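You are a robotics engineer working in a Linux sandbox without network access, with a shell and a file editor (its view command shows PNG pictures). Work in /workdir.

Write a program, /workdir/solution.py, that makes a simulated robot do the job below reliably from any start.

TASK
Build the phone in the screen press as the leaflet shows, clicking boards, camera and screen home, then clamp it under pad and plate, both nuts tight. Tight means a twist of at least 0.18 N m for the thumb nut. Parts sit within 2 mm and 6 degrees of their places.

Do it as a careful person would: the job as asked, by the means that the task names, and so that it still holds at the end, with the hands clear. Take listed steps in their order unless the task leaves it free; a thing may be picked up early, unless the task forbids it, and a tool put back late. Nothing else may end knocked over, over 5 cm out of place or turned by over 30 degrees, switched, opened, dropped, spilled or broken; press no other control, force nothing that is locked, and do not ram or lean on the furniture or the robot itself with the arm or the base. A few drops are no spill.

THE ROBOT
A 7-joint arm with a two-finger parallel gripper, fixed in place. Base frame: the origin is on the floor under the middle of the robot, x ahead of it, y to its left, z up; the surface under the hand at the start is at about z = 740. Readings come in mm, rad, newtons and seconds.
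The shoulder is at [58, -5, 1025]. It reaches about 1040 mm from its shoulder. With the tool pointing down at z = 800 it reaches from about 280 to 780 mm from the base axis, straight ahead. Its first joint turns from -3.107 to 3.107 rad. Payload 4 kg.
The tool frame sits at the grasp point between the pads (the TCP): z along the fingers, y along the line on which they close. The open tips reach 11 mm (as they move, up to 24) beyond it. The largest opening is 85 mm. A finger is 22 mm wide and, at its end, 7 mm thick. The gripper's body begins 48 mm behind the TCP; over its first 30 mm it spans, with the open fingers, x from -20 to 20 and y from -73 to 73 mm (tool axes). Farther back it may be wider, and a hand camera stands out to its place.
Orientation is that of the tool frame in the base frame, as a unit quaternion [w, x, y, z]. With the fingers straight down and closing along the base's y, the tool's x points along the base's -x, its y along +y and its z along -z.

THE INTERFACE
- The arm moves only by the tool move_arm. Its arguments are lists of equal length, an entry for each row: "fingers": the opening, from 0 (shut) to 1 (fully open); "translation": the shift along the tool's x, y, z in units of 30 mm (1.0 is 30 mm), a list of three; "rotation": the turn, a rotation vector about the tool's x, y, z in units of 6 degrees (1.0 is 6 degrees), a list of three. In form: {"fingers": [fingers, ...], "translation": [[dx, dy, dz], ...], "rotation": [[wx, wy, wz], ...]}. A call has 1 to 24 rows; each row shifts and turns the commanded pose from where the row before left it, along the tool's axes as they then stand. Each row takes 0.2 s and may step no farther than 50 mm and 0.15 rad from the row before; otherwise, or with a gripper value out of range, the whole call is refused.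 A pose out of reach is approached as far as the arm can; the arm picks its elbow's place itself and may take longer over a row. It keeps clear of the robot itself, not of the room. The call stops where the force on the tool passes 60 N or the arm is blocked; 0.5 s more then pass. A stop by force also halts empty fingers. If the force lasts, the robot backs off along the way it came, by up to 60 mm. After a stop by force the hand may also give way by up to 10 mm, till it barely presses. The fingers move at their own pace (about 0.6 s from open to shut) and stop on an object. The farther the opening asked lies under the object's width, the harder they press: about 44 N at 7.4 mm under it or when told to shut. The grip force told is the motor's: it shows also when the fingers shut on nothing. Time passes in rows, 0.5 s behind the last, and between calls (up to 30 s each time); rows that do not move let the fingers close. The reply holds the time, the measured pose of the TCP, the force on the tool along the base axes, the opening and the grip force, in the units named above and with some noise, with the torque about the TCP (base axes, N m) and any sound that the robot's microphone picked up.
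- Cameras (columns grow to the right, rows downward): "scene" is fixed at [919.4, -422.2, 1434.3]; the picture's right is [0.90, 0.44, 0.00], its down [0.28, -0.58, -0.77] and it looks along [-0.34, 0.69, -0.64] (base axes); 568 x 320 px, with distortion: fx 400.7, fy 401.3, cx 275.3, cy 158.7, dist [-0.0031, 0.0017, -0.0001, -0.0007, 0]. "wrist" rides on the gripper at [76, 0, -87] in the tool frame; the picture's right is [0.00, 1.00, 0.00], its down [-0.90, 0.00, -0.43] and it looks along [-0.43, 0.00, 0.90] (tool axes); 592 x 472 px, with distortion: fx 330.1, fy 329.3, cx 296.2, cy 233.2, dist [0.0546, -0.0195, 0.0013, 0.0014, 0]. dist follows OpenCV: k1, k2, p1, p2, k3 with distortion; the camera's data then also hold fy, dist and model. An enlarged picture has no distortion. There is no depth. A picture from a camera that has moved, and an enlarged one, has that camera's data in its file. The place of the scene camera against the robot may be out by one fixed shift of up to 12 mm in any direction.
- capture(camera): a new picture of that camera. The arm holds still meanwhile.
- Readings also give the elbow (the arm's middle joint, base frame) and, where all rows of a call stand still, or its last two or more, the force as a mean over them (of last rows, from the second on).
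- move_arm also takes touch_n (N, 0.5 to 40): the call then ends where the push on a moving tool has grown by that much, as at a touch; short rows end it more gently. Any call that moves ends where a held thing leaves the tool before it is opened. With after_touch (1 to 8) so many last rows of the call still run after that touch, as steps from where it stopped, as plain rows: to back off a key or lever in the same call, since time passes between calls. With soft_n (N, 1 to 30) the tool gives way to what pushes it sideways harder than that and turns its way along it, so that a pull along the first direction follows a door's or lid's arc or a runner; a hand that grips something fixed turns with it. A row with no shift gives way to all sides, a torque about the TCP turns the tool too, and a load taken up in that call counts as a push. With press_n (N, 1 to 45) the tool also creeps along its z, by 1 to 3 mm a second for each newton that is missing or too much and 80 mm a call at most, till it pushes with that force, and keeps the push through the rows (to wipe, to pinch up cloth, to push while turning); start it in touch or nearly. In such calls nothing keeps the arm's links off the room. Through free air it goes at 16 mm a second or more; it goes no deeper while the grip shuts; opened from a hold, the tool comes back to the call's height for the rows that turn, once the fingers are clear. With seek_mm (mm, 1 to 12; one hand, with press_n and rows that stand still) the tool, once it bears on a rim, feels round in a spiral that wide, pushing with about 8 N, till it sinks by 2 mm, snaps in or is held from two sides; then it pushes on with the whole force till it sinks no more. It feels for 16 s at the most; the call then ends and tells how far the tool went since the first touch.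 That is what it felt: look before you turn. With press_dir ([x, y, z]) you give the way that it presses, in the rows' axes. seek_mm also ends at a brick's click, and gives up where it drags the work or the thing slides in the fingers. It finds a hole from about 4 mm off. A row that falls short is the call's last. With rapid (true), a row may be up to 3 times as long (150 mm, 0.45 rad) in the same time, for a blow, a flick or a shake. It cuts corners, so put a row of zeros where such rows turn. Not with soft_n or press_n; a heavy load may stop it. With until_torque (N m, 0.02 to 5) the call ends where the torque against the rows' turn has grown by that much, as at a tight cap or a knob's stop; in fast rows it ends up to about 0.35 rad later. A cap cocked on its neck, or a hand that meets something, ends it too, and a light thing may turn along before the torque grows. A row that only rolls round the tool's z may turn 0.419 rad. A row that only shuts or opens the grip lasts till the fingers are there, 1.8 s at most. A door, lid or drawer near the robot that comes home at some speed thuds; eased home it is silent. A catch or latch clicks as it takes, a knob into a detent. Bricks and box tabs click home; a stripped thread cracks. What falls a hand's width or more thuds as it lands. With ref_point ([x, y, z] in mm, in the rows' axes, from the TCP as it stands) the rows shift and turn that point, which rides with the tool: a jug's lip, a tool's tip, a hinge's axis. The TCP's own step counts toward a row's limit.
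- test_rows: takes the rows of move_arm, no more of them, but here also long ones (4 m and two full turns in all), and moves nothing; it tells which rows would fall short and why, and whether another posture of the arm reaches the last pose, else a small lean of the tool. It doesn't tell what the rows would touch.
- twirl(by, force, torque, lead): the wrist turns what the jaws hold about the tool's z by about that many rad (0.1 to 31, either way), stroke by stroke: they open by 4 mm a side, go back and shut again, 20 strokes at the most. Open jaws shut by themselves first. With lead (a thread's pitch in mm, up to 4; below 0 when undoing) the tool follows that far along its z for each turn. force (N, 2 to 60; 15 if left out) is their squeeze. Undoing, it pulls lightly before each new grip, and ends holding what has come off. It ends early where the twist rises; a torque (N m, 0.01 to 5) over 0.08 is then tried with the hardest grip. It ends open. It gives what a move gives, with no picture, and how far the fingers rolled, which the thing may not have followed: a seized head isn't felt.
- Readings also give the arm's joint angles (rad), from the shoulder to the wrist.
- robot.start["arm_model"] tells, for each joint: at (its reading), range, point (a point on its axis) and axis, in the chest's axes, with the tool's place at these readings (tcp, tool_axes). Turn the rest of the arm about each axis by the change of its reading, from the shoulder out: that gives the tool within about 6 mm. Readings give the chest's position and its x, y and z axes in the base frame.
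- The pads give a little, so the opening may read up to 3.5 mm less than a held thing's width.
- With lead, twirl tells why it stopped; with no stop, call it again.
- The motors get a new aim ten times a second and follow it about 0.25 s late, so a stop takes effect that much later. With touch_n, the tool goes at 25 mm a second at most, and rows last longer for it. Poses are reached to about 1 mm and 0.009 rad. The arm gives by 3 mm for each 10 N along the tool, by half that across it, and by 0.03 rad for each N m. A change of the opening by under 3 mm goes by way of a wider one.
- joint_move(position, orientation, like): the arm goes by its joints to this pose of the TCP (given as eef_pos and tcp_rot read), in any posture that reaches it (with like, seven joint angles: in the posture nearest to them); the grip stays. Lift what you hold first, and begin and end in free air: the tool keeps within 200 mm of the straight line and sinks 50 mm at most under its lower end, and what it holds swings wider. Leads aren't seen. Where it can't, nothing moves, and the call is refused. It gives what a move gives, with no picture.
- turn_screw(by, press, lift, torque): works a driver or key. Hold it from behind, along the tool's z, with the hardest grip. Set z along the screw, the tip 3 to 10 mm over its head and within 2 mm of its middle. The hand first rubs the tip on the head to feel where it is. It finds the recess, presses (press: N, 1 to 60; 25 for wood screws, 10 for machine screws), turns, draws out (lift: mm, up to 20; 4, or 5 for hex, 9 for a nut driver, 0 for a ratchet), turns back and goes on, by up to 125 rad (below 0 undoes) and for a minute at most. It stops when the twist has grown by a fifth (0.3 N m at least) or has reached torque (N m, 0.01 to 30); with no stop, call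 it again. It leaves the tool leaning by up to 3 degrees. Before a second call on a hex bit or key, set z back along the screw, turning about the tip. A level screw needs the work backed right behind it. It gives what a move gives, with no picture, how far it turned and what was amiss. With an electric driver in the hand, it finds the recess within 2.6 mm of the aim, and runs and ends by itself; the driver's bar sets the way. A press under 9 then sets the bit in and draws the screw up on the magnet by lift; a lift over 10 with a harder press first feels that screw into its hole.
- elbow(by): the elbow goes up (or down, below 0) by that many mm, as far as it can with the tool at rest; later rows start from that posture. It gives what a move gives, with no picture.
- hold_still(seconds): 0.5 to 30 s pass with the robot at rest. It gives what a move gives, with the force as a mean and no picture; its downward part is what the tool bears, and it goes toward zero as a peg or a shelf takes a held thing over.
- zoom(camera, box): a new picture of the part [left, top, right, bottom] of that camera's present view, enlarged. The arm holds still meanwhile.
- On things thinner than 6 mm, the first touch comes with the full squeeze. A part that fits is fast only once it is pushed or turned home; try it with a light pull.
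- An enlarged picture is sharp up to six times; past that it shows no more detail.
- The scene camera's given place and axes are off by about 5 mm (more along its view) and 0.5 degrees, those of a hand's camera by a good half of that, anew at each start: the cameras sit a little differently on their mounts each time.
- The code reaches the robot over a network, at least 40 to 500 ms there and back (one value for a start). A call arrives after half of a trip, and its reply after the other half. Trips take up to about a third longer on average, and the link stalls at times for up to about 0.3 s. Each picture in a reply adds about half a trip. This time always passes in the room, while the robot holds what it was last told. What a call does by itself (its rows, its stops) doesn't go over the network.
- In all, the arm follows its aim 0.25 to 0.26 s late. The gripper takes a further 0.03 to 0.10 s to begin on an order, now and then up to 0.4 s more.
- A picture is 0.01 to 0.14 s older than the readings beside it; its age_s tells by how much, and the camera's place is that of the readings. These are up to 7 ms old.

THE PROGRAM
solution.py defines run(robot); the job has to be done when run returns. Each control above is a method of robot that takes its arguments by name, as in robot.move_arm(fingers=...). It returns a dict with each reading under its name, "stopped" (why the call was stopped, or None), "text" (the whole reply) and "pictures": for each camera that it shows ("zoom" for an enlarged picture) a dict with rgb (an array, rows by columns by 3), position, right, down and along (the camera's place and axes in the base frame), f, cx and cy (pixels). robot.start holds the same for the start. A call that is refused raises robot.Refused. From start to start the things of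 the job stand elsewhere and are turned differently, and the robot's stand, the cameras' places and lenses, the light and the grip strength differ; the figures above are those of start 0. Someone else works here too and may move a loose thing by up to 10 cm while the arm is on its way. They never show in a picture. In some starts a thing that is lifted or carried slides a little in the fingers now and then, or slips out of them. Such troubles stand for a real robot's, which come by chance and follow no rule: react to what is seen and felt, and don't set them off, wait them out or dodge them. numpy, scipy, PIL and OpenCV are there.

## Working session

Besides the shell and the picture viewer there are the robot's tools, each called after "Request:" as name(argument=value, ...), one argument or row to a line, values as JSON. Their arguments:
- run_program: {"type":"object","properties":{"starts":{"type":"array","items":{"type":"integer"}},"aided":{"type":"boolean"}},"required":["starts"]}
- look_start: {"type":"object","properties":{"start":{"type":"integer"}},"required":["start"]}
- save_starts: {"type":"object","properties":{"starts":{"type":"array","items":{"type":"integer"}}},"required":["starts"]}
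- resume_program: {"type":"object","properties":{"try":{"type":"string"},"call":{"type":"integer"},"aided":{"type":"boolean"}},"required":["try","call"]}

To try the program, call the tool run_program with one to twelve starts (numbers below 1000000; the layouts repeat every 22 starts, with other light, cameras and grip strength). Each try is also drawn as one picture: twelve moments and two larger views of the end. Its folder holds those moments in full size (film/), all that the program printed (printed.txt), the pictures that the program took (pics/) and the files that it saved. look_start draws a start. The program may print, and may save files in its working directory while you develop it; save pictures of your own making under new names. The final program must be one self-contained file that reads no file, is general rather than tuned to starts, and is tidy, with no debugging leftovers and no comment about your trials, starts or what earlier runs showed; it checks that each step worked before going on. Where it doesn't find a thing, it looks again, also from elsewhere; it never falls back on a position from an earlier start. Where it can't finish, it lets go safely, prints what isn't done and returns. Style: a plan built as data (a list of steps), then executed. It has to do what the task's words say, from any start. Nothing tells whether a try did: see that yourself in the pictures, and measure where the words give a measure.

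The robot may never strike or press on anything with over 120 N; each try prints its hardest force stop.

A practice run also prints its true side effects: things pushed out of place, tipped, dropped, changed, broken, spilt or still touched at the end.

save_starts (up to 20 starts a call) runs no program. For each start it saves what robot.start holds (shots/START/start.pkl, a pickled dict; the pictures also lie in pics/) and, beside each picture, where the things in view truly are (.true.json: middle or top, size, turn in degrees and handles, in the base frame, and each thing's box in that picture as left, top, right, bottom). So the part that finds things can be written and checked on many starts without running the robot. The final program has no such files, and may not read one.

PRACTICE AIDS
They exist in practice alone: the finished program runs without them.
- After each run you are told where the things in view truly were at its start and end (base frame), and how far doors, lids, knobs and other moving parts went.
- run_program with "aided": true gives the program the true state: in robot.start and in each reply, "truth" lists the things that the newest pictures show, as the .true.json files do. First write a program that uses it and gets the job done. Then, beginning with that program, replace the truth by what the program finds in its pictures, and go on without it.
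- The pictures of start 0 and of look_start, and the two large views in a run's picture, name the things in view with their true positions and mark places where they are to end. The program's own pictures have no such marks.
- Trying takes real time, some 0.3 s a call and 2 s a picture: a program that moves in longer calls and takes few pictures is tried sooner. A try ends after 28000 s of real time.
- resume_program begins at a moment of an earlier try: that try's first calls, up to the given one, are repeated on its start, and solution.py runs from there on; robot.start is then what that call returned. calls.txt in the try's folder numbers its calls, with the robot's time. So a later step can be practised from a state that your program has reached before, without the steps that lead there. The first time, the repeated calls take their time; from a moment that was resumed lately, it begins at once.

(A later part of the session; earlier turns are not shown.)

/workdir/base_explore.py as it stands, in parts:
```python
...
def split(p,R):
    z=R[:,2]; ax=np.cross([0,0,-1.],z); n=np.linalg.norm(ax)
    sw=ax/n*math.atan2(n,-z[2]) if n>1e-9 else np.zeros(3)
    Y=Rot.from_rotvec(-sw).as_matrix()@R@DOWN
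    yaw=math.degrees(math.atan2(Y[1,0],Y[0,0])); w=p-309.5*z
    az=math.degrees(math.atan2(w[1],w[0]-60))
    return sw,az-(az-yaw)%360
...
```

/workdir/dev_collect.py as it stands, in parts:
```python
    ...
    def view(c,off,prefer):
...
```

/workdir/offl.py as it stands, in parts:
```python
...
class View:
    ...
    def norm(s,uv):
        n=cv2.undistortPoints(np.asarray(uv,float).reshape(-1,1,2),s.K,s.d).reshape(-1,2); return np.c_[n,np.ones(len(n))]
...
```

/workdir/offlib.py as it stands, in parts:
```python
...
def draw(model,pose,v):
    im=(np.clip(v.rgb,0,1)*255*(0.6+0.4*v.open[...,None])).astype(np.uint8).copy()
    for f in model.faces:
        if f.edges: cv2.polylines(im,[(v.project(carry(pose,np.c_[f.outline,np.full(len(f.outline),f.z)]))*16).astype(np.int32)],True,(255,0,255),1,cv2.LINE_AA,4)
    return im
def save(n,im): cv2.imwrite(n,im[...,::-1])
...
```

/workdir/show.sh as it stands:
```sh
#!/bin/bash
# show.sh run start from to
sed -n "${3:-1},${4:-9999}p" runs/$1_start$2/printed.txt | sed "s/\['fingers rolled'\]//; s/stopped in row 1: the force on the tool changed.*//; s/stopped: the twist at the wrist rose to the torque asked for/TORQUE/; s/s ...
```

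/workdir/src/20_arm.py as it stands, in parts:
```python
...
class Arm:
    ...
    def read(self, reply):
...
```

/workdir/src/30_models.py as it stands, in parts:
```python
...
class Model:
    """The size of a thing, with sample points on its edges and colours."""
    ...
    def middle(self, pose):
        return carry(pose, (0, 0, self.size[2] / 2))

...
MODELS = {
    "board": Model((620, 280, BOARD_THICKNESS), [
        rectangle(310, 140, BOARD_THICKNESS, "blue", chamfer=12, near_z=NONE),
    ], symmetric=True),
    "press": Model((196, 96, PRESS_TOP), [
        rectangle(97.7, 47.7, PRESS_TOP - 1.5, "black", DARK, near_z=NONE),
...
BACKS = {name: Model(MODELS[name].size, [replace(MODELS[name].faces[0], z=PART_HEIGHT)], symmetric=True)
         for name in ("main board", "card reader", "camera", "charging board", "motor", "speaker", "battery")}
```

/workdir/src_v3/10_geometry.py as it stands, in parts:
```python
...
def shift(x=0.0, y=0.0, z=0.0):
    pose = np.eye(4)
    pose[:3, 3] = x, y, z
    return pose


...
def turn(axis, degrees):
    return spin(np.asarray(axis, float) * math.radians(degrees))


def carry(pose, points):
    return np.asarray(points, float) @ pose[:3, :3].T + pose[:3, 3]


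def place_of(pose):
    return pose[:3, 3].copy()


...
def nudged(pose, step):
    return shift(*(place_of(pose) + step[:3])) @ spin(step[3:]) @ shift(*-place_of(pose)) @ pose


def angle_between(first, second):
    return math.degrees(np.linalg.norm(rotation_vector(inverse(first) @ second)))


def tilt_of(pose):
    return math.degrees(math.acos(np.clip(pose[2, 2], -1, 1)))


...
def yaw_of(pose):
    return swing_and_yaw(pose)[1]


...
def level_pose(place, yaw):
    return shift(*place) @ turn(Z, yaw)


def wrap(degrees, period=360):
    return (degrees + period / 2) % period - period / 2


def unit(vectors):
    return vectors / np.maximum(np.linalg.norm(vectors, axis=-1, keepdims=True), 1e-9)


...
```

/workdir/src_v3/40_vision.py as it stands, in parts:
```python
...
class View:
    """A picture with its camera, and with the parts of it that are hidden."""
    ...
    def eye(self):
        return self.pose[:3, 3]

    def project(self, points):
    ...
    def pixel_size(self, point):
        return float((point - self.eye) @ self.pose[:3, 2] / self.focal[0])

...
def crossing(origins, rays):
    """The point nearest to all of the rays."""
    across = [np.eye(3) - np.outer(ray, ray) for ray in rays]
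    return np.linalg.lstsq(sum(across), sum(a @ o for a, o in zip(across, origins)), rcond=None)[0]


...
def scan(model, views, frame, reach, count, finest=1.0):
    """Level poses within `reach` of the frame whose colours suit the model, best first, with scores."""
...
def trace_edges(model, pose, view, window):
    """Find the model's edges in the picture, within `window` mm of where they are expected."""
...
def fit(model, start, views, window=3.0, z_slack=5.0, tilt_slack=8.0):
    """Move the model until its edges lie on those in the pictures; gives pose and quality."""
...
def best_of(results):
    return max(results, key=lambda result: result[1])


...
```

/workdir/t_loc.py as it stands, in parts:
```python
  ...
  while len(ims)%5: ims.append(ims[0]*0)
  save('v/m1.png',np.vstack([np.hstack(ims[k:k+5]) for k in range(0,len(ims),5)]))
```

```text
       level q 0.67 dz -0.83 tilt 2.07 err [-0.5 -0.7 -0.5] yaw -0 tilt 0/0
  aside card reader to [260.5  -52.    17.68] yaw -0.0 tilt 93.0
  pick card reader q 0.88 moved [0.1  0.56 0.  ] skew 0.0 slant 50.0 cost 3.03
   closed 14.1 13.5 [ 0.14  0.   -0.07] [0.02 0.13 0.07]
  rolled True t=596 calls=417 pics=151
  truth rolled card reader (array([247., -94.,   3.]), 133.0, 180)
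  back q 0.83 err [-0.2 -0.1 -1.3] yaw -0 tilt 3/180 guess [1.23 0.42]
       level q 0.71 dz 0.78 tilt 3.01 err [-0.1  0.1 -0.5] yaw 0 tilt 0/180
  pick card reader q 0.85 moved [ 0.25 -0.34  0.  ] skew 0.0 slant 0.0 cost 0.0
   closed 16.7 15.8 [ 0.52 -0.    0.  ] [-0.23  0.05 -0.25]
    ! let go in row 13 of 16 z 71
   the arm was stopped on its way: dropped on purpose
  truth dropped card reader (array([34., 25., 27.]), 22.0, 14)
== seat (camera) t=644 calls=451 pics=164
  look camera q 0.89 err [ 0.  -0.9 -0.1] yaw -0 tilt 1/0
       level q 0.83 dz -0.34 tilt 1.13 err [-0.  -0.9 -0.5] yaw 0 tilt 0/0
  pick camera q 0.93 moved [ 0.26  0.21 -0.  ] skew 0.0 slant 0.0 cost 0.0
   closed 13.9 13.4 [ 0.4   0.   -0.18] [-0.1  -0.11  0.13]
    ! let go in row 9 of 15 z 84
   the arm was stopped on its way: dropped on purpose
  truth dropped camera (array([102., -58.,  13.]), -130.0, 90)
== seat (screen) t=683 calls=477 pics=172
  look screen q 0.6 err [-0.7 -0.7  0.3] yaw 0 tilt 1/0
       level q 0.57 dz 0.16 tilt 0.58 err [-0.5 -0.7  0.4] yaw -0 tilt 0/0
  pick screen q 0.65 moved [-0.38 -0.3  -0.  ] skew 0.0 slant 0.0 cost 0.0
   closed 59.7 12.2 [ 0.14 -0.    0.39] [-0.03  0.15 -0.01]
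    ! let go in row 9 of 15 z 79
   the arm was stopped on its way: dropped on purpose
  truth dropped screen (array([-98., -21.,  38.]), -60.0, 36)
t=722 calls=502 pics=180

start 52: the program ran to its end; ended at 668 s after 473 calls; force stops 0; side effects: none; picture: runs/023_start52/film.png
truly, at the start (base frame, mm): phone housing middle [248.0, 370.0, 743.0], turned -44.0 degrees; card reader middle [615.0, 113.0, 756.0], turned -45.0 degrees; loudspeaker middle [601.0, 205.0, 756.0], turned -45.0 degrees; vibration motor middle [636.0, 170.0, 756.0], turned -45.0 degrees; phone battery middle [273.0, 545.0, 749.0], turned -66.0 degrees; foam pad middle [697.0, 280.0, 750.0], turned 83.0 degrees; pressure plate middle [449.0, 286.0, 757.0], turned -45.0 degrees; main board middle [364.0, 420.0, 753.0], turned -59.0 degrees; charging board middle [544.0, 184.0, 756.0], turned -45.0 degrees; selfie camera middle [580.0, 148.0, 756.0], turned -45.0 degrees; new screen middle [370.0, 496.0, 753.0], turned -45.0 degrees; thumb nut middle [814.0, 306.0, 748.0], turned -99.0 degrees; thumb nut middle [481.0, 137.0, 748.0], turned -174.0 degrees; blue job board middle [513.0, 350.0, 746.0], turned -45.0 degrees; screen press middle [541.0, 378.0, 773.0], turned -45.0 degrees
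truly, at the end (base frame, mm): phone housing middle [541.0, 379.0, 769.0], turned -45.0 degrees; card reader middle [619.0, 245.0, 749.0], turned 117.0 degrees; loudspeaker middle [601.0, 205.0, 756.0], turned -45.0 degrees; vibration motor middle [601.0, 280.0, 751.0], turned 164.0 degrees; phone battery middle [273.0, 545.0, 749.0], turned -66.0 degrees; foam pad middle [697.0, 280.0, 750.0], turned 83.0 degrees; pressure plate middle [449.0, 286.0, 757.0], turned -45.0 degrees; main board middle [440.0, 529.0, 749.0], turned 44.0 degrees; charging board middle [529.0, 277.0, 749.0], turned -46.0 degrees; selfie camera middle [587.0, 272.0, 749.0], turned -42.0 degrees; new screen middle [457.0, 432.0, 784.0], turned -53.0 degrees; thumb nut middle [814.0, 306.0, 748.0], turned -99.0 degrees; thumb nut middle [481.0, 137.0, 748.0], turned -174.0 degrees; screen press middle [541.0, 378.0, 773.0], turned -45.0 degrees; blue job board middle [513.0, 350.0, 746.0], turned -45.0 degrees; screen leaflet middle [704.0, 605.0, 873.0], turned -40.0 degrees
d [ 0.27 -0.29 -0.  ] skew 0.0 slant 50.0 cost 3.03
   closed 14.1 25.1 [0.29 0.   0.39] [-0.08  0.05  0.07]
  rolled True t=457 calls=315 pics=91
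  truth rolled card reader (array([272., -98.,   3.]), 104.0, 180)
  back q 0.79 err [-0.5  0.7 -1. ] yaw -0 tilt 3/180 guess [-0.17  0.51]
       level q 0.69 dz 0.41 tilt 3.12 err [-0.3  0.8 -0.6] yaw 1 tilt 0/180
  pick card reader q 0.83 moved [ 0.33 -0.09  0.  ] skew 0.0 slant 0.0 cost 0.0
   closed 16.7 25.1 [-0.33 -0.   -0.31] [ 0.03  0.03 -0.15]
    ! let go in row 10 of 17 z 84
   the arm was stopped on its way: dropped on purpose
  truth dropped card reader (array([150., -39.,   3.]), 117.0, 180)
== seat (speaker) t=506 calls=352 pics=104
  look speaker q 0.74 err [ 0.2  0.3 -0.1] yaw -0 tilt 0/0
       level q 0.7 dz -0.46 tilt 0.32 err [ 0.1  0.2 -0.6] yaw 0 tilt 0/0
  pick speaker q 0.77 moved [ 0.06  0.03 -0.  ] skew 0.0 slant 0.0 cost 0.0
   closed 19.3 24.9 [0.73 0.   0.15] [ 0.17 -0.07  0.02]
    ! let go in row 4 of 10 z 56
   the arm was stopped on its way: dropped on purpose
  truth dropped speaker (array([165., -80.,  10.]), -45.0, 0)
== seat (motor) t=542 calls=382 pics=112
  look motor q 0.85 err [0.6 0.  0.1] yaw -0 tilt 1/0
       level q 0.75 dz -0.64 tilt 1.43 err [ 0.4 -0.1 -0.6] yaw -0 tilt 0/0
  aside motor to [255.84 -38.75  16.43] yaw -30.0 tilt 93.0
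  pick motor q 0.64 moved [-0.01  0.23 -0.  ] skew 0.0 slant 50.0 cost 0.54
   closed 12.4 25.6 [-0.2  -0.   -0.67] [ 0.1  -0.06  0.16]
  rolled True t=580 calls=407 pics=115
  truth rolled motor (array([269., -86.,   3.]), 105.0, 180)
  back q 0.91 err [-0.   0.1 -1. ] yaw -0 tilt 2/180 guess [-0.59  0.45]
       level q 0.8 dz 0.48 tilt 2.32 err [ 0.1  0.3 -0.6] yaw 0 tilt 0/180
  pick motor q 0.91 moved [ 0.21 -0.21  0.  ] skew 0.0 slant 0.0 cost 0.0
   closed 19.3 25.1 [-0.6  -0.   -0.15] [-0.19  0.03  0.06]
    ! let go in row 10 of 19 z 84
   the arm was stopped on its way: dropped on purpose
  truth dropped motor (array([113., -28.,   5.]), 164.0, 163)
== seat (screen) t=630 calls=447 pics=128
  look screen q 0.68 err [-0.3  0.4  0.1] yaw -0 tilt 1/0
       level q 0.62 dz 0.24 tilt 0.88 err [-0.   0.5  0.3] yaw -0 tilt 0/0
  pick screen q 0.56 moved [-0.45 -0.25 -0.  ] skew 0.0 slant 0.0 cost 0.0
   closed 60.2 25.3 [-0.39  0.    0.09] [-0.01 -0.13 -0.15]
    ! let go in row 9 of 15 z 78
   the arm was stopped on its way: dropped on purpose
  truth dropped screen (array([-97., -22.,  38.]), -53.0, 34)
t=668 calls=473 pics=136

start 53: the program ran to its end; ended at 868 s after 612 calls; force stops 0; side effects: none; picture: runs/023_start53/film.png
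truly, at the start (base frame, mm): phone housing middle [502.0, 417.0, 749.0], turned -45.0 degrees; card reader middle [686.0, -28.0, 756.0], turned -45.0 degrees; loudspeaker middle [672.0, 64.0, 756.0], turned -45.0 degrees; vibration motor middle [707.0, 28.0, 756.0], turned -45.0 degrees; phone battery middle [342.0, 392.0, 749.0], turned 8.0 degrees; foam pad middle [806.0, 120.0, 750.0], turned -45.0 degrees; pressure plate middle [520.0, 145.0, 757.0], turned -45.0 degrees; main board middle [481.0, 401.0, 753.0], turned 57.0 degrees; charging board middle [615.0, 42.0, 756.0], turned -45.0 degrees; selfie camera middle [651.0, 7.0, 756.0], turned -45.0 degrees; new screen middle [440.0, 355.0, 753.0], turned -45.0 degrees; thumb nut middle [871.0, 49.0, 751.0], turned 56.0 degrees; thumb nut middle [822.0, -56.0, 748.0], turned 166.0 degrees; blue job board middle [583.0, 209.0, 746.0], turned -45.0 degrees; screen press middle [612.0, 237.0, 773.0], turned -45.0 degrees
truly, at the end (base frame, mm): phone housing middle [612.0, 237.0, 769.0], turned -45.0 degrees; card reader middle [660.0, 165.0, 769.0], turned -45.0 degrees; loudspeaker middle [576.0, 238.0, 773.0], turned -45.0 degrees; vibration motor middle [612.0, 256.0, 771.0], turned -47.0 degrees; phone battery middle [490.0, 307.0, 757.0], turned -25.0 degrees; foam pad middle [806.0, 120.0, 750.0], turned -45.0 degrees; pressure plate middle [520.0, 145.0, 757.0], turned -45.0 degrees; main board middle [630.0, 217.0, 773.0], turned -39.0 degrees; charging board middle [589.0, 209.0, 772.0], turned -47.0 degrees; selfie camera middle [664.0, 213.0, 773.0], turned -37.0 degrees; new screen middle [440.0, 355.0, 753.0], turned -45.0 degrees; thumb nut middle [871.0, 48.0, 751.0], turned 58.0 degrees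; thumb nut middle [822.0, -56.0, 748.0], turned 166.0 degrees; screen press middle [612.0, 237.0, 773.0], turned -45.0 degrees; blue job board middle [583.0, 209.0, 746.0], turned -45.0 degrees; screen leaflet middle [829.0, 396.0, 873.0], turned -40.0 degrees
t 50.0 cost 0.54
   closed 12.6 18.2 [0.07 0.   0.27] [ 0.09  0.09 -0.17]
  rolled True t=657 calls=465 pics=169
  truth rolled motor (array([175., -30.,   3.]), 106.0, 180)
  back q 0.91 err [-0.   0.1 -0.6] yaw -0 tilt 1/180 guess [-0.22  0.43]
       level q 0.88 dz 0.15 tilt 0.71 err [ 0.1  0.2 -0.4] yaw 0 tilt 0/180
  pick motor q 0.95 moved [-0.    0.03  0.  ] skew 0.0 slant 0.0 cost 0.0
   closed 19.3 15.6 [-0.32  0.   -0.6 ] [-0.03 -0.17 -0.01]
    ! let go in row 11 of 16 z 84
   the arm was stopped on its way: dropped on purpose
  truth dropped motor (array([-13.,  13.,  25.]), -47.0, 0)
== seat (charging board) t=706 calls=501 pics=182
  look charging board q 0.68 err [ 0.7  0.8 -0.1] yaw 0 tilt 2/0
       level q 0.67 dz -0.27 tilt 1.62 err [ 0.6  0.7 -0.4] yaw 0 tilt 0/0
  pick charging board q 0.8 moved [-0.17 -0.02 -0.  ] skew 0.0 slant 0.0 cost 1.34
   closed 21.6 14.8 [ 0.45  0.   -0.3 ] [ 0.16 -0.67  1.01]
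    ! let go in row 9 of 13 z 59
   the arm was stopped on its way: dropped on purpose
  truth dropped charging board (array([  4., -36.,  26.]), -47.0, 19)
== seat (speaker) t=745 calls=527 pics=190
  look speaker q 0.88 err [ 0.2 -0.   0. ] yaw 0 tilt 0/0
       level q 0.84 dz -0.44 tilt 0.39 err [ 0.  -0.1 -0.4] yaw 0 tilt 0/0
  pick speaker q 0.7 moved [-0.1   0.07 -0.  ] skew 0.0 slant 0.0 cost 0.0
   closed 19.2 16.2 [ 0.2 -0.   0.4] [ 0.2  -0.08  0.11]
    ! let go in row 10 of 13 z 60
   the arm was stopped on its way: dropped on purpose
  truth dropped speaker (array([-25., -25.,  27.]), -45.0, 18)
== seat (camera) t=779 calls=553 pics=198
  look camera q 0.91 err [-0.1  0.5  0.1] yaw -0 tilt 2/0
       level q 0.82 dz -0.47 tilt 1.65 err [-0.3  0.4 -0.4] yaw 0 tilt 0/0
  pick camera q 0.86 moved [-0.06  0.07 -0.  ] skew 0.0 slant 0.0 cost 0.0
   closed 13.8 18.2 [-0.15  0.    0.36] [-0.15  0.12  0.2 ]
    ! let go in row 13 of 15 z 57
   the arm was stopped on its way: dropped on purpose
  truth dropped camera (array([54., 20., 27.]), -37.0, 17)
== seat (battery) t=817 calls=577 pics=206
  look battery q 0.87 err [ 0.5  0.1 -0.4] yaw -0 tilt 0/0
       level q 0.85 dz 0.02 tilt 0.48 err [ 0.5  0.1 -0.4] yaw -0 tilt 0/0
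  pick battery q 0.96 moved [ 0.05  0.19 -0.  ] skew 0.0 slant 0.0 cost 0.9
   closed 59.6 15.5 [0.54 0.   0.06] [-0.09  0.28  0.41]
    ! let go in row 11 of 18 z 79
   the arm was stopped on its way: dropped on purpose
  truth dropped battery (array([-135.,  -37.,   11.]), -25.0, 13)
t=868 calls=612 pics=214
```

```bash
cd /workdir
grep -h "truth rolled" runs/023_*/printed.txt | awk '{print $NF}' | sort | uniq -c; grep -h "rolled False" runs/023_*/printed.txt | wc -l; grep -h "truth dropped" runs/023_*/printed.txt | sed 's/.*dropped //; s/(array.*, / /; s/)//' | awk '{t=$NF; k=(t<3)?"flat":(t<30)?"tilt<30":(t<60)?"30-60":(t<120)?"edge":(t<177)?"down-tilted":"down"; print k}' | sort | uniq -c
grep -E "^(seat|get|letting|looking)|reach" runs/023_*/printed.txt | cut -c9-150
```

```text
     28 180)
0
      3 30-60
     17 down
      3 down-tilted
      2 edge
     23 flat
     17 tilt<30
_start45/printed.txt:seat (main board): 
_start47/printed.txt:seat (main board): the main board is no longer where it was seen
_start47/printed.txt:    ! 289 out of reach, approached as far as the arm can: row 4 (row 4: joint 5, 7 at its end (1 is at the shoulder); sho
_start47/printed.txt:the arm was stopped on its way: out of reach
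_start49/printed.txt:    ! 3 out of reach, approached as far as the arm can: row 18 (row 18: joint 6, 7 at its end (1 is at the shoulder); sho
_start49/printed.txt:get bearings: the arm was stopped on its way: out of reach
_start49/printed.txt:    ! 4 out of reach, approached as far as the arm can: row 1 (row 1: joint 6, 7 at its end (1 is at the shoulder); short
_start49/printed.txt:    ! 424 out of reach, approached as far as the arm can: row 4 (row 4: joint 5, 7 at its end (1 is at the shoulder); sho
_start49/printed.txt:seat (motor): the arm was stopped on its way: out of reach
_start49/printed.txt:    ! 429 out of reach, approached as far as the arm can: row 3 (row 3: joint 5, 7 at its end (1 is at the shoulder); sho
_start49/printed.txt:looking at the press: the arm was stopped on its way: out of reach
_start49/printed.txt:    ! 449 out of reach, approached as far as the arm can: row 4 (row 4: joint 5, 7 at its end (1 is at the shoulder); sho
_start49/printed.txt:the arm was stopped on its way: out of reach
_start49/printed.txt:    ! 450 out of reach, approached as far as the arm can: row 2 (row 2: joint 5, 7 at its end (1 is at the shoulder); sho
_start49/printed.txt:the arm was stopped on its way: out of reach
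_start49/printed.txt:seat (screen): 
_start49/printed.txt:    ! 460 out of reach, approached as far as the arm can: row 1 (row 1: joint 5, 7 at its end (1 is at the shoulder); sho
_start52/printed.txt:seat (housing): the fingers felt nothing where they were to push
_start52/printed.txt:seat (main board): the main board is not in the fingers
```

```bash
cd /workdir && sed -n 1,8p runs/023_start49/calls.txt | cut -c1-250; W=170 ./show.sh 023 49 1 8; echo ...; grep -n -B12 -A3 "! 424" runs/023_start49/printed.txt | cut -c1-170; grep -n -B10 -A3 "! 289" runs/023_start47/printed.txt | cut -c1-170; grep -n -B14 -A6 "felt nothing" runs/023_start52/printed.txt | cut -c1-150
```

```text
1 1.2 s move_arm
2 1.3 s capture
3 6.0 s move_arm
4 6.8 s move_arm
5 8.0 s move_arm
6 8.2 s capture
7 14.3 s move_arm
8 19.7 s move_arm
    ! 3 out of reach, approached as far as the arm can: row 18 (row 18: joint 6, 7 at its end (1 is at the shoulder); short by 30.0 mm and 0.0 rad)
get bearings: the arm was stopped on its way: out of reach
    ! 4 out of reach, approached as far as the arm can: row 1 (row 1: joint 6, 7 at its end (1 is at the shoulder); short by 9.0 mm and 0.0 rad)
press [575.58 411.44 747.66] yaw -45.3 tilt 1.3 q 0.68 gains [1.17 0.97 0.89]
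leaflet [-66.61 268.49 134.28] yaw 2.1 tilt 59.8 (np.float64(227.6420533112319), 161.0)
touch [765.94 766.04]
press [575.72 412.92 745.99] yaw -45.0 tilt 0.0 q 0.74 mount [ 1.88 -0.84  4.19] [-0.02 -0.   -0.14]
board [ -0.27 -40.24  -6.  ] yaw -0.0 tilt 0.0 q 0.62
...
98-   the arm was stopped on its way: dropped on purpose
99-  truth dropped charging board (array([122., -78.,   3.]), -33.0, 0)
100-== seat (motor) t=501 calls=382 pics=104
101-  look motor q 0.82 err [-0.8 -0.7 -0.5] yaw -0 tilt 2/0
102-       level q 0.74 dz -0.05 tilt 1.83 err [-0.8 -0.7 -0.5] yaw 0 tilt 0/0
103-  aside motor to [255.84 -42.75  16.43] yaw -30.0 tilt 93.0
104-  pick motor q 0.73 moved [-0.26  0.3  -0.  ] skew 0.0 slant 50.0 cost 0.54
105-   closed 12.2 19.7 [-0.11  0.    0.77] [-0.29  0.91  1.38]
106-  rolled True t=541 calls=407 pics=107
107-  truth rolled motor (array([269., -91.,   3.]), 105.0, 180)
108-  back q 0.89 err [-0.8 -1.  -0.8] yaw -1 tilt 5/180 guess [0.67 1.63]
109-       level q 0.76 dz 0.26 tilt 5.49 err [-0.6 -0.6 -0.5] yaw 0 tilt 0/180
110:    ! 424 out of reach, approached as far as the arm can: row 4 (row 4: joint 5, 7 at its end (1 is at the shoulder); short by 12.0 mm and 0.07 rad)
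111-seat (motor): the arm was stopped on its way: out of reach
112-    ! 429 out of reach, approached as far as the arm can: row 3 (row 3: joint 5, 7 at its end (1 is at the shoulder); short by 24.0 mm and 0.017 rad)
113-looking at the press: the arm was stopped on its way: out of reach
72-   closed 19.3 15.9 [-0.3 -0.  -0.3] [ 0.04 -0.1   0.05]
73-  rolled True t=354 calls=255 pics=70
74-  truth rolled charging board (array([202., -47.,   3.]), 75.0, 180)
75-  back q 0.83 err [ 0.7  0.3 -2.2] yaw -1 tilt 5/180 guess [ 0.7  -0.59]
76-       level q 0.79 dz 1.73 tilt 5.19 err [ 0.9  0.5 -0.4] yaw -0 tilt 0/180
77-  pick charging board q 0.9 moved [-0.4  -0.23 -0.  ] skew 0.0 slant 0.0 cost 1.34
78-   closed 21.7 15.3 [-0.83  0.   -0.41] [-0.02  0.2  -0.1 ]
79-    ! let go in row 17 of 20 z 70
80-   the arm was stopped on its way: dropped on purpose
81-  truth dropped charging board (array([-49.,   1.,  25.]), 136.0, 180)
82:    ! 289 out of reach, approached as far as the arm can: row 4 (row 4: joint 5, 7 at its end (1 is at the shoulder); short by 11.0 mm and 0.017 rad)
83-the arm was stopped on its way: out of reach
84-== seat (camera) t=416 calls=293 pics=82
85-  look camera q 0.91 err [ 0.8  1.1 -0.5] yaw -0 tilt 1/0
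24-       level q 0.76 dz -0.5 tilt 1.56 err [ 0.2  0.5 -0.6] yaw 0 tilt 0/0
25-  look motor q 0.85 err [ 0.2 -0.1 -0.4] yaw -1 tilt 3/0
26-       level q 0.85 dz -0.12 tilt 3.01 err [ 0.3 -0.2 -0.6] yaw -0 tilt 0/0
27-  look speaker q 0.67 err [ 0.   0.4 -0.3] yaw -0 tilt 0/0
28-       level q 0.66 dz -0.23 tilt 0.19 err [-0.   0.4 -0.6] yaw -0 tilt 0/0
29-  look pad q 0.99 err [ 0.2  0.5 -0.8] yaw 0 tilt 0/0
30-       level q 0.8 dz 0.72 tilt 0.29 err [ 0.1  0.3 -0.1] yaw 0 tilt 0/0
31-  look nut 1 q 0.66 err [-0.   0.7  0.3] yaw 0 tilt 1/0
32-       level q 0.63 dz -0.39 tilt 0.84 err [ 0.2  0.5 -0.1] yaw 0 tilt 0/0
33-  look nut 2 q 0.65 err [-0.1  0.6  0.4] yaw 0 tilt 1/0
34-       level q 0.65 dz -0.45 tilt 0.72 err [-0.   0.4 -0.1] yaw 0 tilt 0/0
35-  look housing q 0.83 err [ 0.5  0.5 -0.6] yaw -1 tilt 0/0
36-       level q 0.8 dz 0.18 tilt 0.11 err [ 0.6  0.6 -0.4] yaw -1 tilt 0/0
37-  drag housing 11 270
38:seat (housing): the fingers felt nothing where they were to push
39-  review press q 0.6 [ 0.19  0.2   0.    0.    0.   -0.01]
40-  look housing q 0.84 err [ 0.5  0.3 -0.6] yaw -1 tilt 0/0
41-       level q 0.81 dz 0.23 tilt 0.13 err [ 0.5  0.3 -0.4] yaw -1 tilt 0/0
42-  drag housing 11 270
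43-  look housing q 0.81 err [-0.2  0.5 -0.4] yaw -1 tilt 0/0
44-       level q 0.81 dz 0.01 tilt 0.04 err [-0.2  0.5 -0.4] yaw -1 tilt 0/0
```

```bash
cd /workdir && cat > droplib.py <<'EOF'
from offlib import *
import time
def unpack(d,mount,gains):
    t=d['told']; v=View(dict(rgb=cv2.imdecode(d['png'],1),f=d['f'][0],fy=d['f'][1],cx=d['c'][0],cy=d['c'][1],position=t[:3,3],right=t[:3,0],down=t[:3,1],along=t[:3,2]),mount,gains)
    v.open=cv2.imdecode(d['open'],0).astype(np.float32); return v
def drop_cases():
    out=[]
    for f in sorted(glob.glob('/workdir/runs/023_*/drops.pkl')):
        for c in pickle.load(open(f,'rb')): c['start']=f.split('start')[1].split('/')[0]; out.append(c)
    for k,c in enumerate(out): c['k']=k
    return out
def views_of(c): return [unpack(d,c['mount'],c['gains']) for d in c['views']]
def sheet(ims,cols,name='v/m1.png'):
    ims=list(ims)
    while len(ims)%cols: ims.append(ims[0]*0)
    save(name,np.vstack([np.hstack(ims[k:k+cols]) for k in range(0,len(ims),cols)]))
def crop(v,im,c,size=200,r=None):
    p=v.project(np.array(c['truth']['centre'],float)); r=int((r or MODELS[c['name']].radius*1.25+4)/v.pixel_size(np.array(c['truth']['centre'])))
    im=cv2.resize(cv2.getRectSubPix(im,(2*r,2*r),tuple(map(float,p))),(size,size),interpolation=cv2.INTER_AREA)
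    cv2.putText(im,f"{c['k']} {c['name'][:6]} {c['truth']['tilt']}",(2,12),0,0.45,(255,255,255),1,cv2.LINE_AA); return im
EOF
python - <<'EOF'
from droplib import *
C=drop_cases(); print(len(C))
ims=[]; seen=set()
for c in C:
    key=(c['start'],c['name'],c['tag'])
    if key in seen: continue
    seen.add(key)
    if c['tag']=='dropped' and c['truth']['tilt']>2 or c['tag']=='rolled' and c['start'] in('44','47'):
        v=views_of(c)[0]; ims.append(crop(v,v.raw,c,170))
print(len(ims)); sheet(ims,10)
EOF
```

```text
183
48
```

View /workdir/v/m1.png

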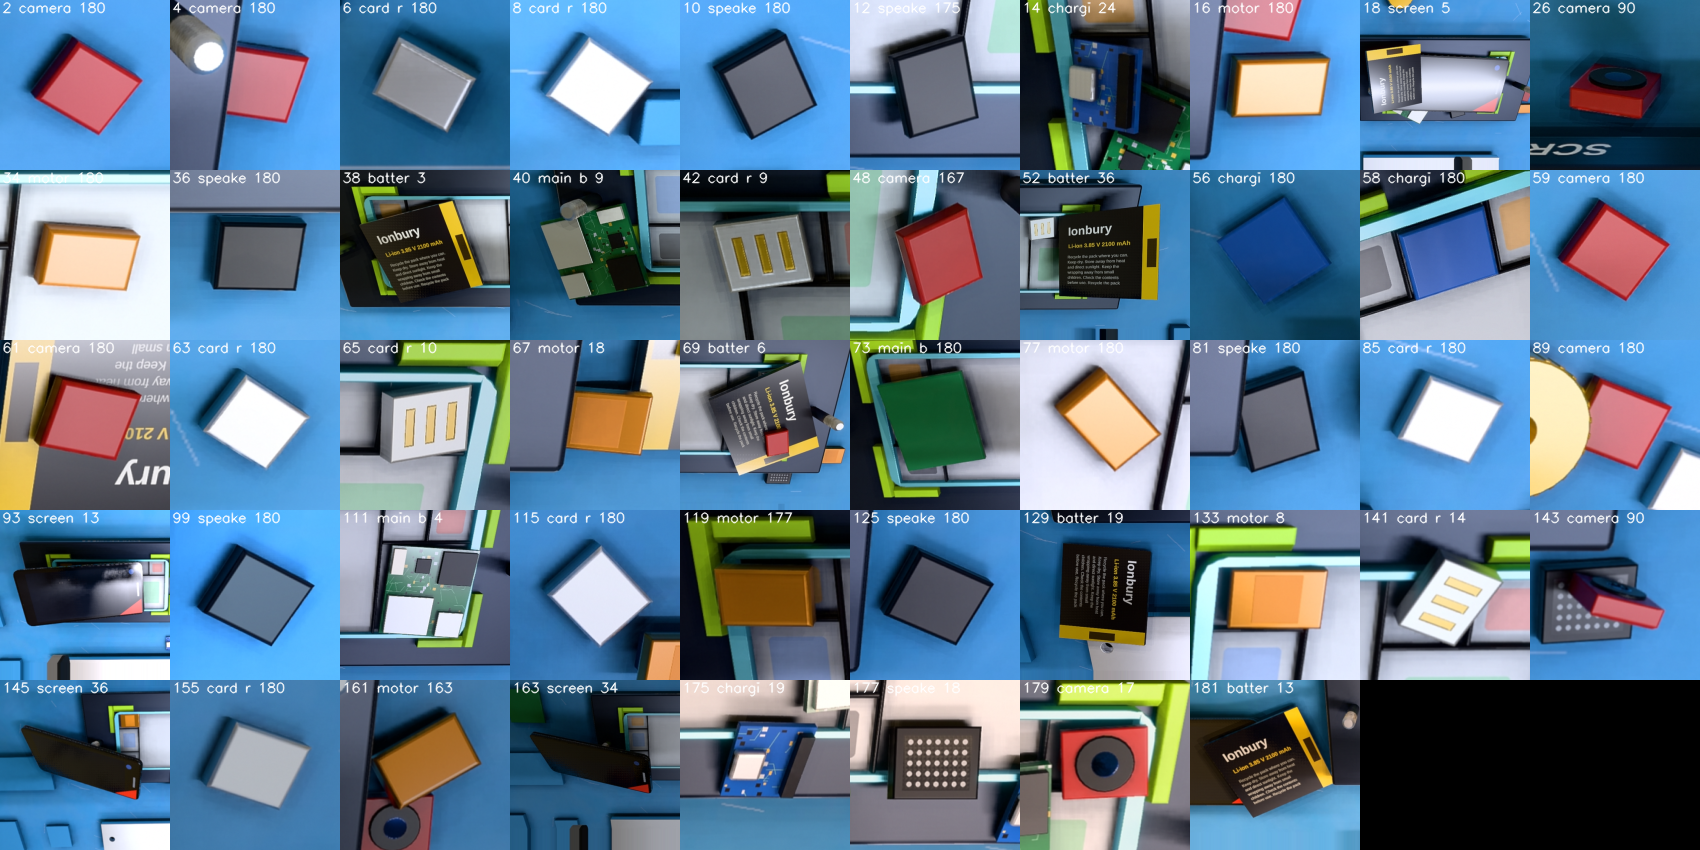

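```bash
cd /workdir && cat > t_drop.py <<'EOF'
from droplib import *
import sys
from multiprocessing import Pool
cv2.setNumThreads(1)
if len(sys.argv)>2: exec(open(sys.argv[2]).read())
C=drop_cases()
def right_model(c):
    t=c['truth']['tilt']
    return (MODELS[c['name']],t) if t<65 else (BACKS[c['name']],180-t) if t>115 else (None,0)
def one(k):
    c=C[k]; m,t=right_model(c)
    if m is None: return None
    vs=views_of(c); t0=time.time()
    guess=level_pose(c['guess']-Z*2.5,-45)
    pose,q=globals()[sys.argv[1]](m,vs,guess,25)
    return k,c['name'],c['truth']['tilt'],m.middle(pose)-c['truth']['centre'],tilt_of(pose)-t,q,time.time()-t0,pose
if __name__=='__main__':
    with Pool(2) as p: R=[r for r in p.map(one,range(len(C)),4) if r]
    pickle.dump(R,open('/tmp/R.pkl','wb'))
    bad=[r for r in R if np.linalg.norm(r[3])>3 or abs(r[4])>10 or r[5]<0.3]
    for r in bad: print(r[0],r[1],r[2],r[3].round(1),round(r[4]),'q',round(r[5],2))
    good=[r for r in R if not any(r is b for b in bad)]
    print(len(bad),'bad of',len(R),'time',np.mean([r[6] for r in R]).round(2),'good q pct',np.percentile([r[5] for r in good],(0,5,15,50)))
EOF
OMP_NUM_THREADS=1 OPENBLAS_NUM_THREADS=1 python t_drop.py locate
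```

```text
3 camera 180 [ 0.3 -0.5 -1.6] 11 q 0.8
12 speaker 175 [-3.  -9.2  0.3] -2 q 0.16
37 speaker 180 [ -2.9  11.4 -23.5] 1 q 0.28
46 speaker 0 [-2.9  4.8  2.4] 2 q 0.4
47 speaker 0 [ 3.1  1.7 -1.9] 1 q 0.51
52 battery 36 [ 1.7 -1.4 -1.9] -22 q 0.37
58 charging board 180 [-0.5  1.1  0. ] 11 q 0.74
61 camera 180 [3.3 1.  4.6] 6 q 0.71
67 motor 18 [ 4.1 -2.4  2.4] 2 q 0.63
73 main board 180 [-1.7 -1.7 -4.4] 3 q 0.69
81 speaker 180 [17.1  0.9 27.8] 4 q 0.23
93 screen 13 [-3.7  6.7  6.1] -3 q 0.38
98 speaker 180 [ 2.9 -0.6 -0.6] 1 q 0.18
100 speaker 180 [-2.2  4.1 -4.4] 1 q 0.21
106 charging board 180 [-0.3 -0.7 -1.6] 10 q 0.73
120 motor 177 [2.6 0.5 4.6] 1 q 0.66
145 screen 36 [-0.9  2.5 -1.4] -33 q 0.13
146 screen 36 [14.4  3.1  4.8] -35 q 0.25
157 speaker 0 [-3.1  4.7  2.7] 2 q 0.53
163 screen 34 [ 5.6  4.7 -8.5] -30 q 0.17
164 screen 34 [12.4  2.4  5.6] -23 q 0.31
177 speaker 18 [-3.6  4.7 -9.3] -4 q 0.42
22 bad of 179 time 0.17 good q pct [0.55 0.65 0.71 0.83]
```

```bash
cd /workdir && cat > t_bad.py <<'EOF'
from droplib import *
import sys
C=drop_cases(); R={r[0]:r for r in pickle.load(open('/tmp/R.pkl','rb'))}; ims=[]
for k in map(int,sys.argv[1:]):
    c=C[k]; t=c['truth']['tilt']; m=MODELS[c['name']] if t<90 else BACKS[c['name']]
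    if len(R[k])>8: m=R[k][8](c['name']) if callable(R[k][8]) else SIDES[c['name']][R[k][8]]
    for v in views_of(c): ims.append(crop(v,draw(m,R[k][7],v),c,220,m.radius*1.3+8))
sheet(ims,8)
EOF
python t_bad.py 12 37 46 47 52 61 67 73 81 93 120 145 157 164 177 58
```

```text
(no output)
```

View /workdir/v/m1.png

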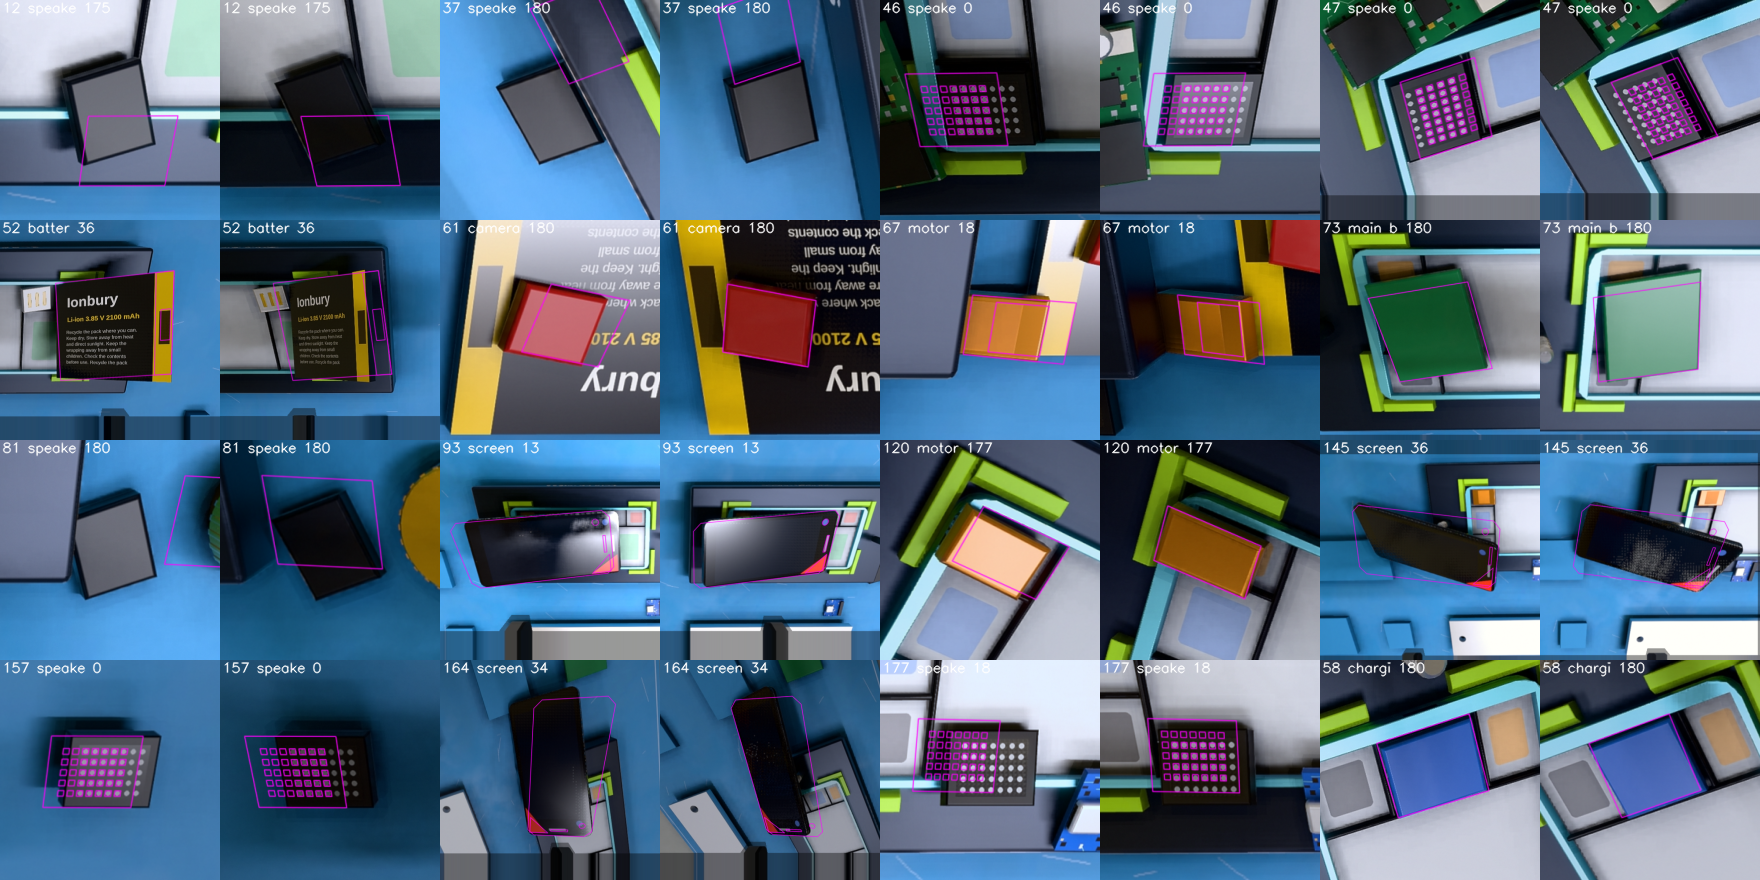

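```bash
cd /workdir && cat > /tmp/l2.py <<'EOF'
SLANTS = [turn(Z, heading) @ turn(Y, tilt) @ turn(Z, -heading) for tilt, step in ((25, 60), (45, 40)) for heading in range(0, 360, step)]

def sightings(model, views, frame, reach, count):
    found = [scan(model, [view], frame, reach, count) for view in views]
    starts = [one[0] for one in found]
    for choice in itertools.product(*found):
        first = choice[0][1]
        if all(abs(wrap(angle_between(first, pose), 180 if model.symmetric else 360)) < 25 for _, pose in choice):
            tops = [carry(pose, Z * model.size[2]) for _, pose in choice]
            top = crossing([view.eye for view in views], [unit(top - view.eye) for top, view in zip(tops, views)])
            if len(views) > 1 and abs(top[2] - tops[0][2]) < 45:
                starts.append((np.mean([score for score, _ in choice]) + 0.05, shift(*(top - tops[0])) @ first))
    return starts

def wander(model, views, results, window, count):
    dice = np.random.default_rng(0)
    for _ in range(count):
        results.sort(key=lambda result: -result[1])
        if results[0][1] > GOOD: break
        pose = results[min(int(dice.exponential(1.5)), len(results) - 1)][0]
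        sight = unit(views[dice.integers(len(views))].eye - place_of(pose))
        parts = np.array([np.r_[sight * dice.normal(0, 5), 0, 0, 0],
                          np.r_[dice.normal(0, 2 + model.radius / 20, 2), 0, 0, 0, dice.normal(0, 0.1)],
                          np.r_[0, 0, 0, dice.normal(0, 0.2, 2), 0]])
        step = parts[dice.permutation(3)[:dice.integers(1, 3)]].sum(axis=0)
        result = fit(model, nudged(pose, step), views, window * dice.uniform(0.5, 1.2), 20, 20)
        twins = [k for k, (other, _) in enumerate(results) if np.linalg.norm(place_of(other) - place_of(result[0])) < 1.5 and angle_between(other, result[0]) < 4]
        results[:] = [other for k, other in enumerate(results) if k not in twins] + [best_of([result] + [results[k] for k in twins])]
    return best_of(results)
GOOD=0.8
def locate2(model, views, guess, reach):
    frame = level_pose(place_of(guess), yaw_of(guess))
    window = float(np.clip(model.radius / 7, 2.0, 5.0))
    starts = [guess] + [pose for _, pose in sightings(model, views, frame, reach, 2)]
    results = [fit(model, start, views, window, 20, 20) for start in starts]
    if wander(model, views, results, window, 40)[1] < 0.62:
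        seen = [one for slant in [np.eye(4)] + SLANTS for one in sightings(model, views, frame @ slant, reach, 2)]
        results += [fit(model, pose, views, window, 20, 20) for _, pose in sorted(seen, key=lambda one: -one[0])[:30]]
        wander(model, views, results, window, 80)
    return best_of(results)
EOF
export OMP_NUM_THREADS=1 OPENBLAS_NUM_THREADS=1; time python t_drop.py locate2 /tmp/l2.py
```

```text
3 camera 180 [ 0.3 -0.5 -1.6] 11 q 0.8
12 speaker 175 [-2.4 -8.   4.2] 21 q 0.63
73 main board 180 [-1.1  1.8  2.1] 9 q 0.74
100 speaker 180 [ 1.2 -3.5 -4.6] 1 q 0.77
4 bad of 179 time 0.63 good q pct [0.55 0.67 0.73 0.83]
real	1m1.323s
user	1m56.698s
sys	0m1.406s
```

```bash
cd /workdir && cat > t_side.py <<'EOF'
from droplib import *
import sys
from multiprocessing import Pool
cv2.setNumThreads(1)
exec(open('/tmp/l2.py').read())
C=drop_cases()
MARKS={n:Model(MODELS[n].size,MODELS[n].faces[1:]) for n in BACKS}
def marks(n,pose,vs):
    out=[]
    for v in vs:
        t=trace_edges(MARKS[n],pose,v,1.0)
        out.append(0 if not t else np.mean(t['weight']*np.exp(-(t['miss']/0.4)**2)))
    return np.round(out,2)
def one(k):
    c=C[k]; n=c['name']
    if n not in BACKS: return
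    vs=views_of(c); guess=level_pose(c['guess']-Z*2.5,-45)
    pf,qf=locate2(MODELS[n],vs,guess,25); pb,qb=locate2(BACKS[n],vs,guess,25)
    return k,n,c['truth']['tilt'],qf,qb,marks(n,pf,vs),np.linalg.norm(MODELS[n].middle(pf)-c['truth']['centre']),np.linalg.norm(MODELS[n].middle(pb)-c['truth']['centre'])
if __name__=='__main__':
    with Pool(2) as p: R=[r for r in p.map(one,range(len(C)),2) if r]
    pickle.dump(R,open('/tmp/S.pkl','wb'))
    for n in BACKS:
        for lab,f in (('up',lambda t:t<65),('edge',lambda t:65<=t<115),('down',lambda t:t>=115)):
            S=[r for r in R if r[1]==n and f(r[2])]
            if S:
                g=lambda a:f"{min(a):.2f}/{np.median(a):.2f}/{max(a):.2f}"
                print(f"{n:15s}{lab:5s}{len(S):3d} qf",g([r[3] for r in S]),'qb',g([r[4] for r in S]),'qb-qf',g([r[4]-r[3] for r in S]),'marks max',g([max(r[5]) for r in S]),'mean',g([np.mean(r[5]) for r in S]))
EOF
export OMP_NUM_THREADS=1 OPENBLAS_NUM_THREADS=1; time python t_side.py
```

```text
main board     up    12 qf 0.72/0.80/0.87 qb 0.61/0.71/0.81 qb-qf -0.21/-0.09/0.01 marks max 0.81/0.92/0.95 mean 0.79/0.88/0.93
main board     down  10 qf 0.12/0.28/0.31 qb 0.74/0.92/0.98 qb-qf 0.50/0.66/0.76 marks max 0.16/0.27/0.33 mean 0.08/0.24/0.28
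card reader    up    12 qf 0.77/0.83/0.93 qb 0.57/0.73/0.95 qb-qf -0.24/-0.12/0.02 marks max 0.91/0.97/0.99 mean 0.85/0.95/0.98
card reader    down  24 qf 0.28/0.30/0.32 qb 0.78/0.84/0.93 qb-qf 0.49/0.54/0.61 marks max 0.00/0.00/0.01 mean 0.00/0.00/0.01
camera         up     6 qf 0.81/0.85/0.93 qb 0.60/0.70/0.80 qb-qf -0.30/-0.14/-0.08 marks max 0.92/0.95/0.98 mean 0.86/0.93/0.96
camera         edge   4 qf 0.33/0.36/0.43 qb 0.50/0.53/0.63 qb-qf 0.07/0.18/0.29 marks max 0.42/0.48/0.51 mean 0.25/0.33/0.46
camera         down  16 qf 0.22/0.31/0.57 qb 0.76/0.85/0.98 qb-qf 0.24/0.55/0.73 marks max 0.00/0.29/0.75 mean 0.00/0.23/0.38
charging board up    18 qf 0.58/0.71/0.78 qb 0.39/0.66/0.73 qb-qf -0.19/-0.05/0.04 marks max 0.73/0.87/0.94 mean 0.67/0.82/0.88
charging board down   5 qf 0.34/0.37/0.38 qb 0.79/0.80/0.83 qb-qf 0.43/0.45/0.46 marks max 0.33/0.46/0.64 mean 0.23/0.29/0.59
motor          up     8 qf 0.73/0.81/0.91 qb 0.75/0.83/0.94 qb-qf -0.09/0.03/0.14 marks max 0.69/0.94/0.99 mean 0.56/0.83/0.94
motor          down  22 qf 0.55/0.59/0.65 qb 0.80/0.84/0.96 qb-qf 0.19/0.25/0.31 marks max 0.20/0.30/0.41 mean 0.15/0.26/0.39
speaker        up    10 qf 0.65/0.75/0.96 qb 0.66/0.73/0.92 qb-qf -0.30/0.02/0.08 marks max 0.77/0.93/0.99 mean 0.75/0.92/0.97
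speaker        down  18 qf 0.13/0.17/0.29 qb 0.63/0.92/0.99 qb-qf 0.34/0.75/0.85 marks max 0.00/0.15/0.39 mean 0.00/0.14/0.24
battery        up    10 qf 0.55/0.84/0.87 qb 0.45/0.60/0.90 qb-qf -0.39/-0.07/0.04 marks max 0.70/0.93/0.97 mean 0.68/0.85/0.96
real	4m45.469s
user	9m25.897s
sys	0m1.159s
```

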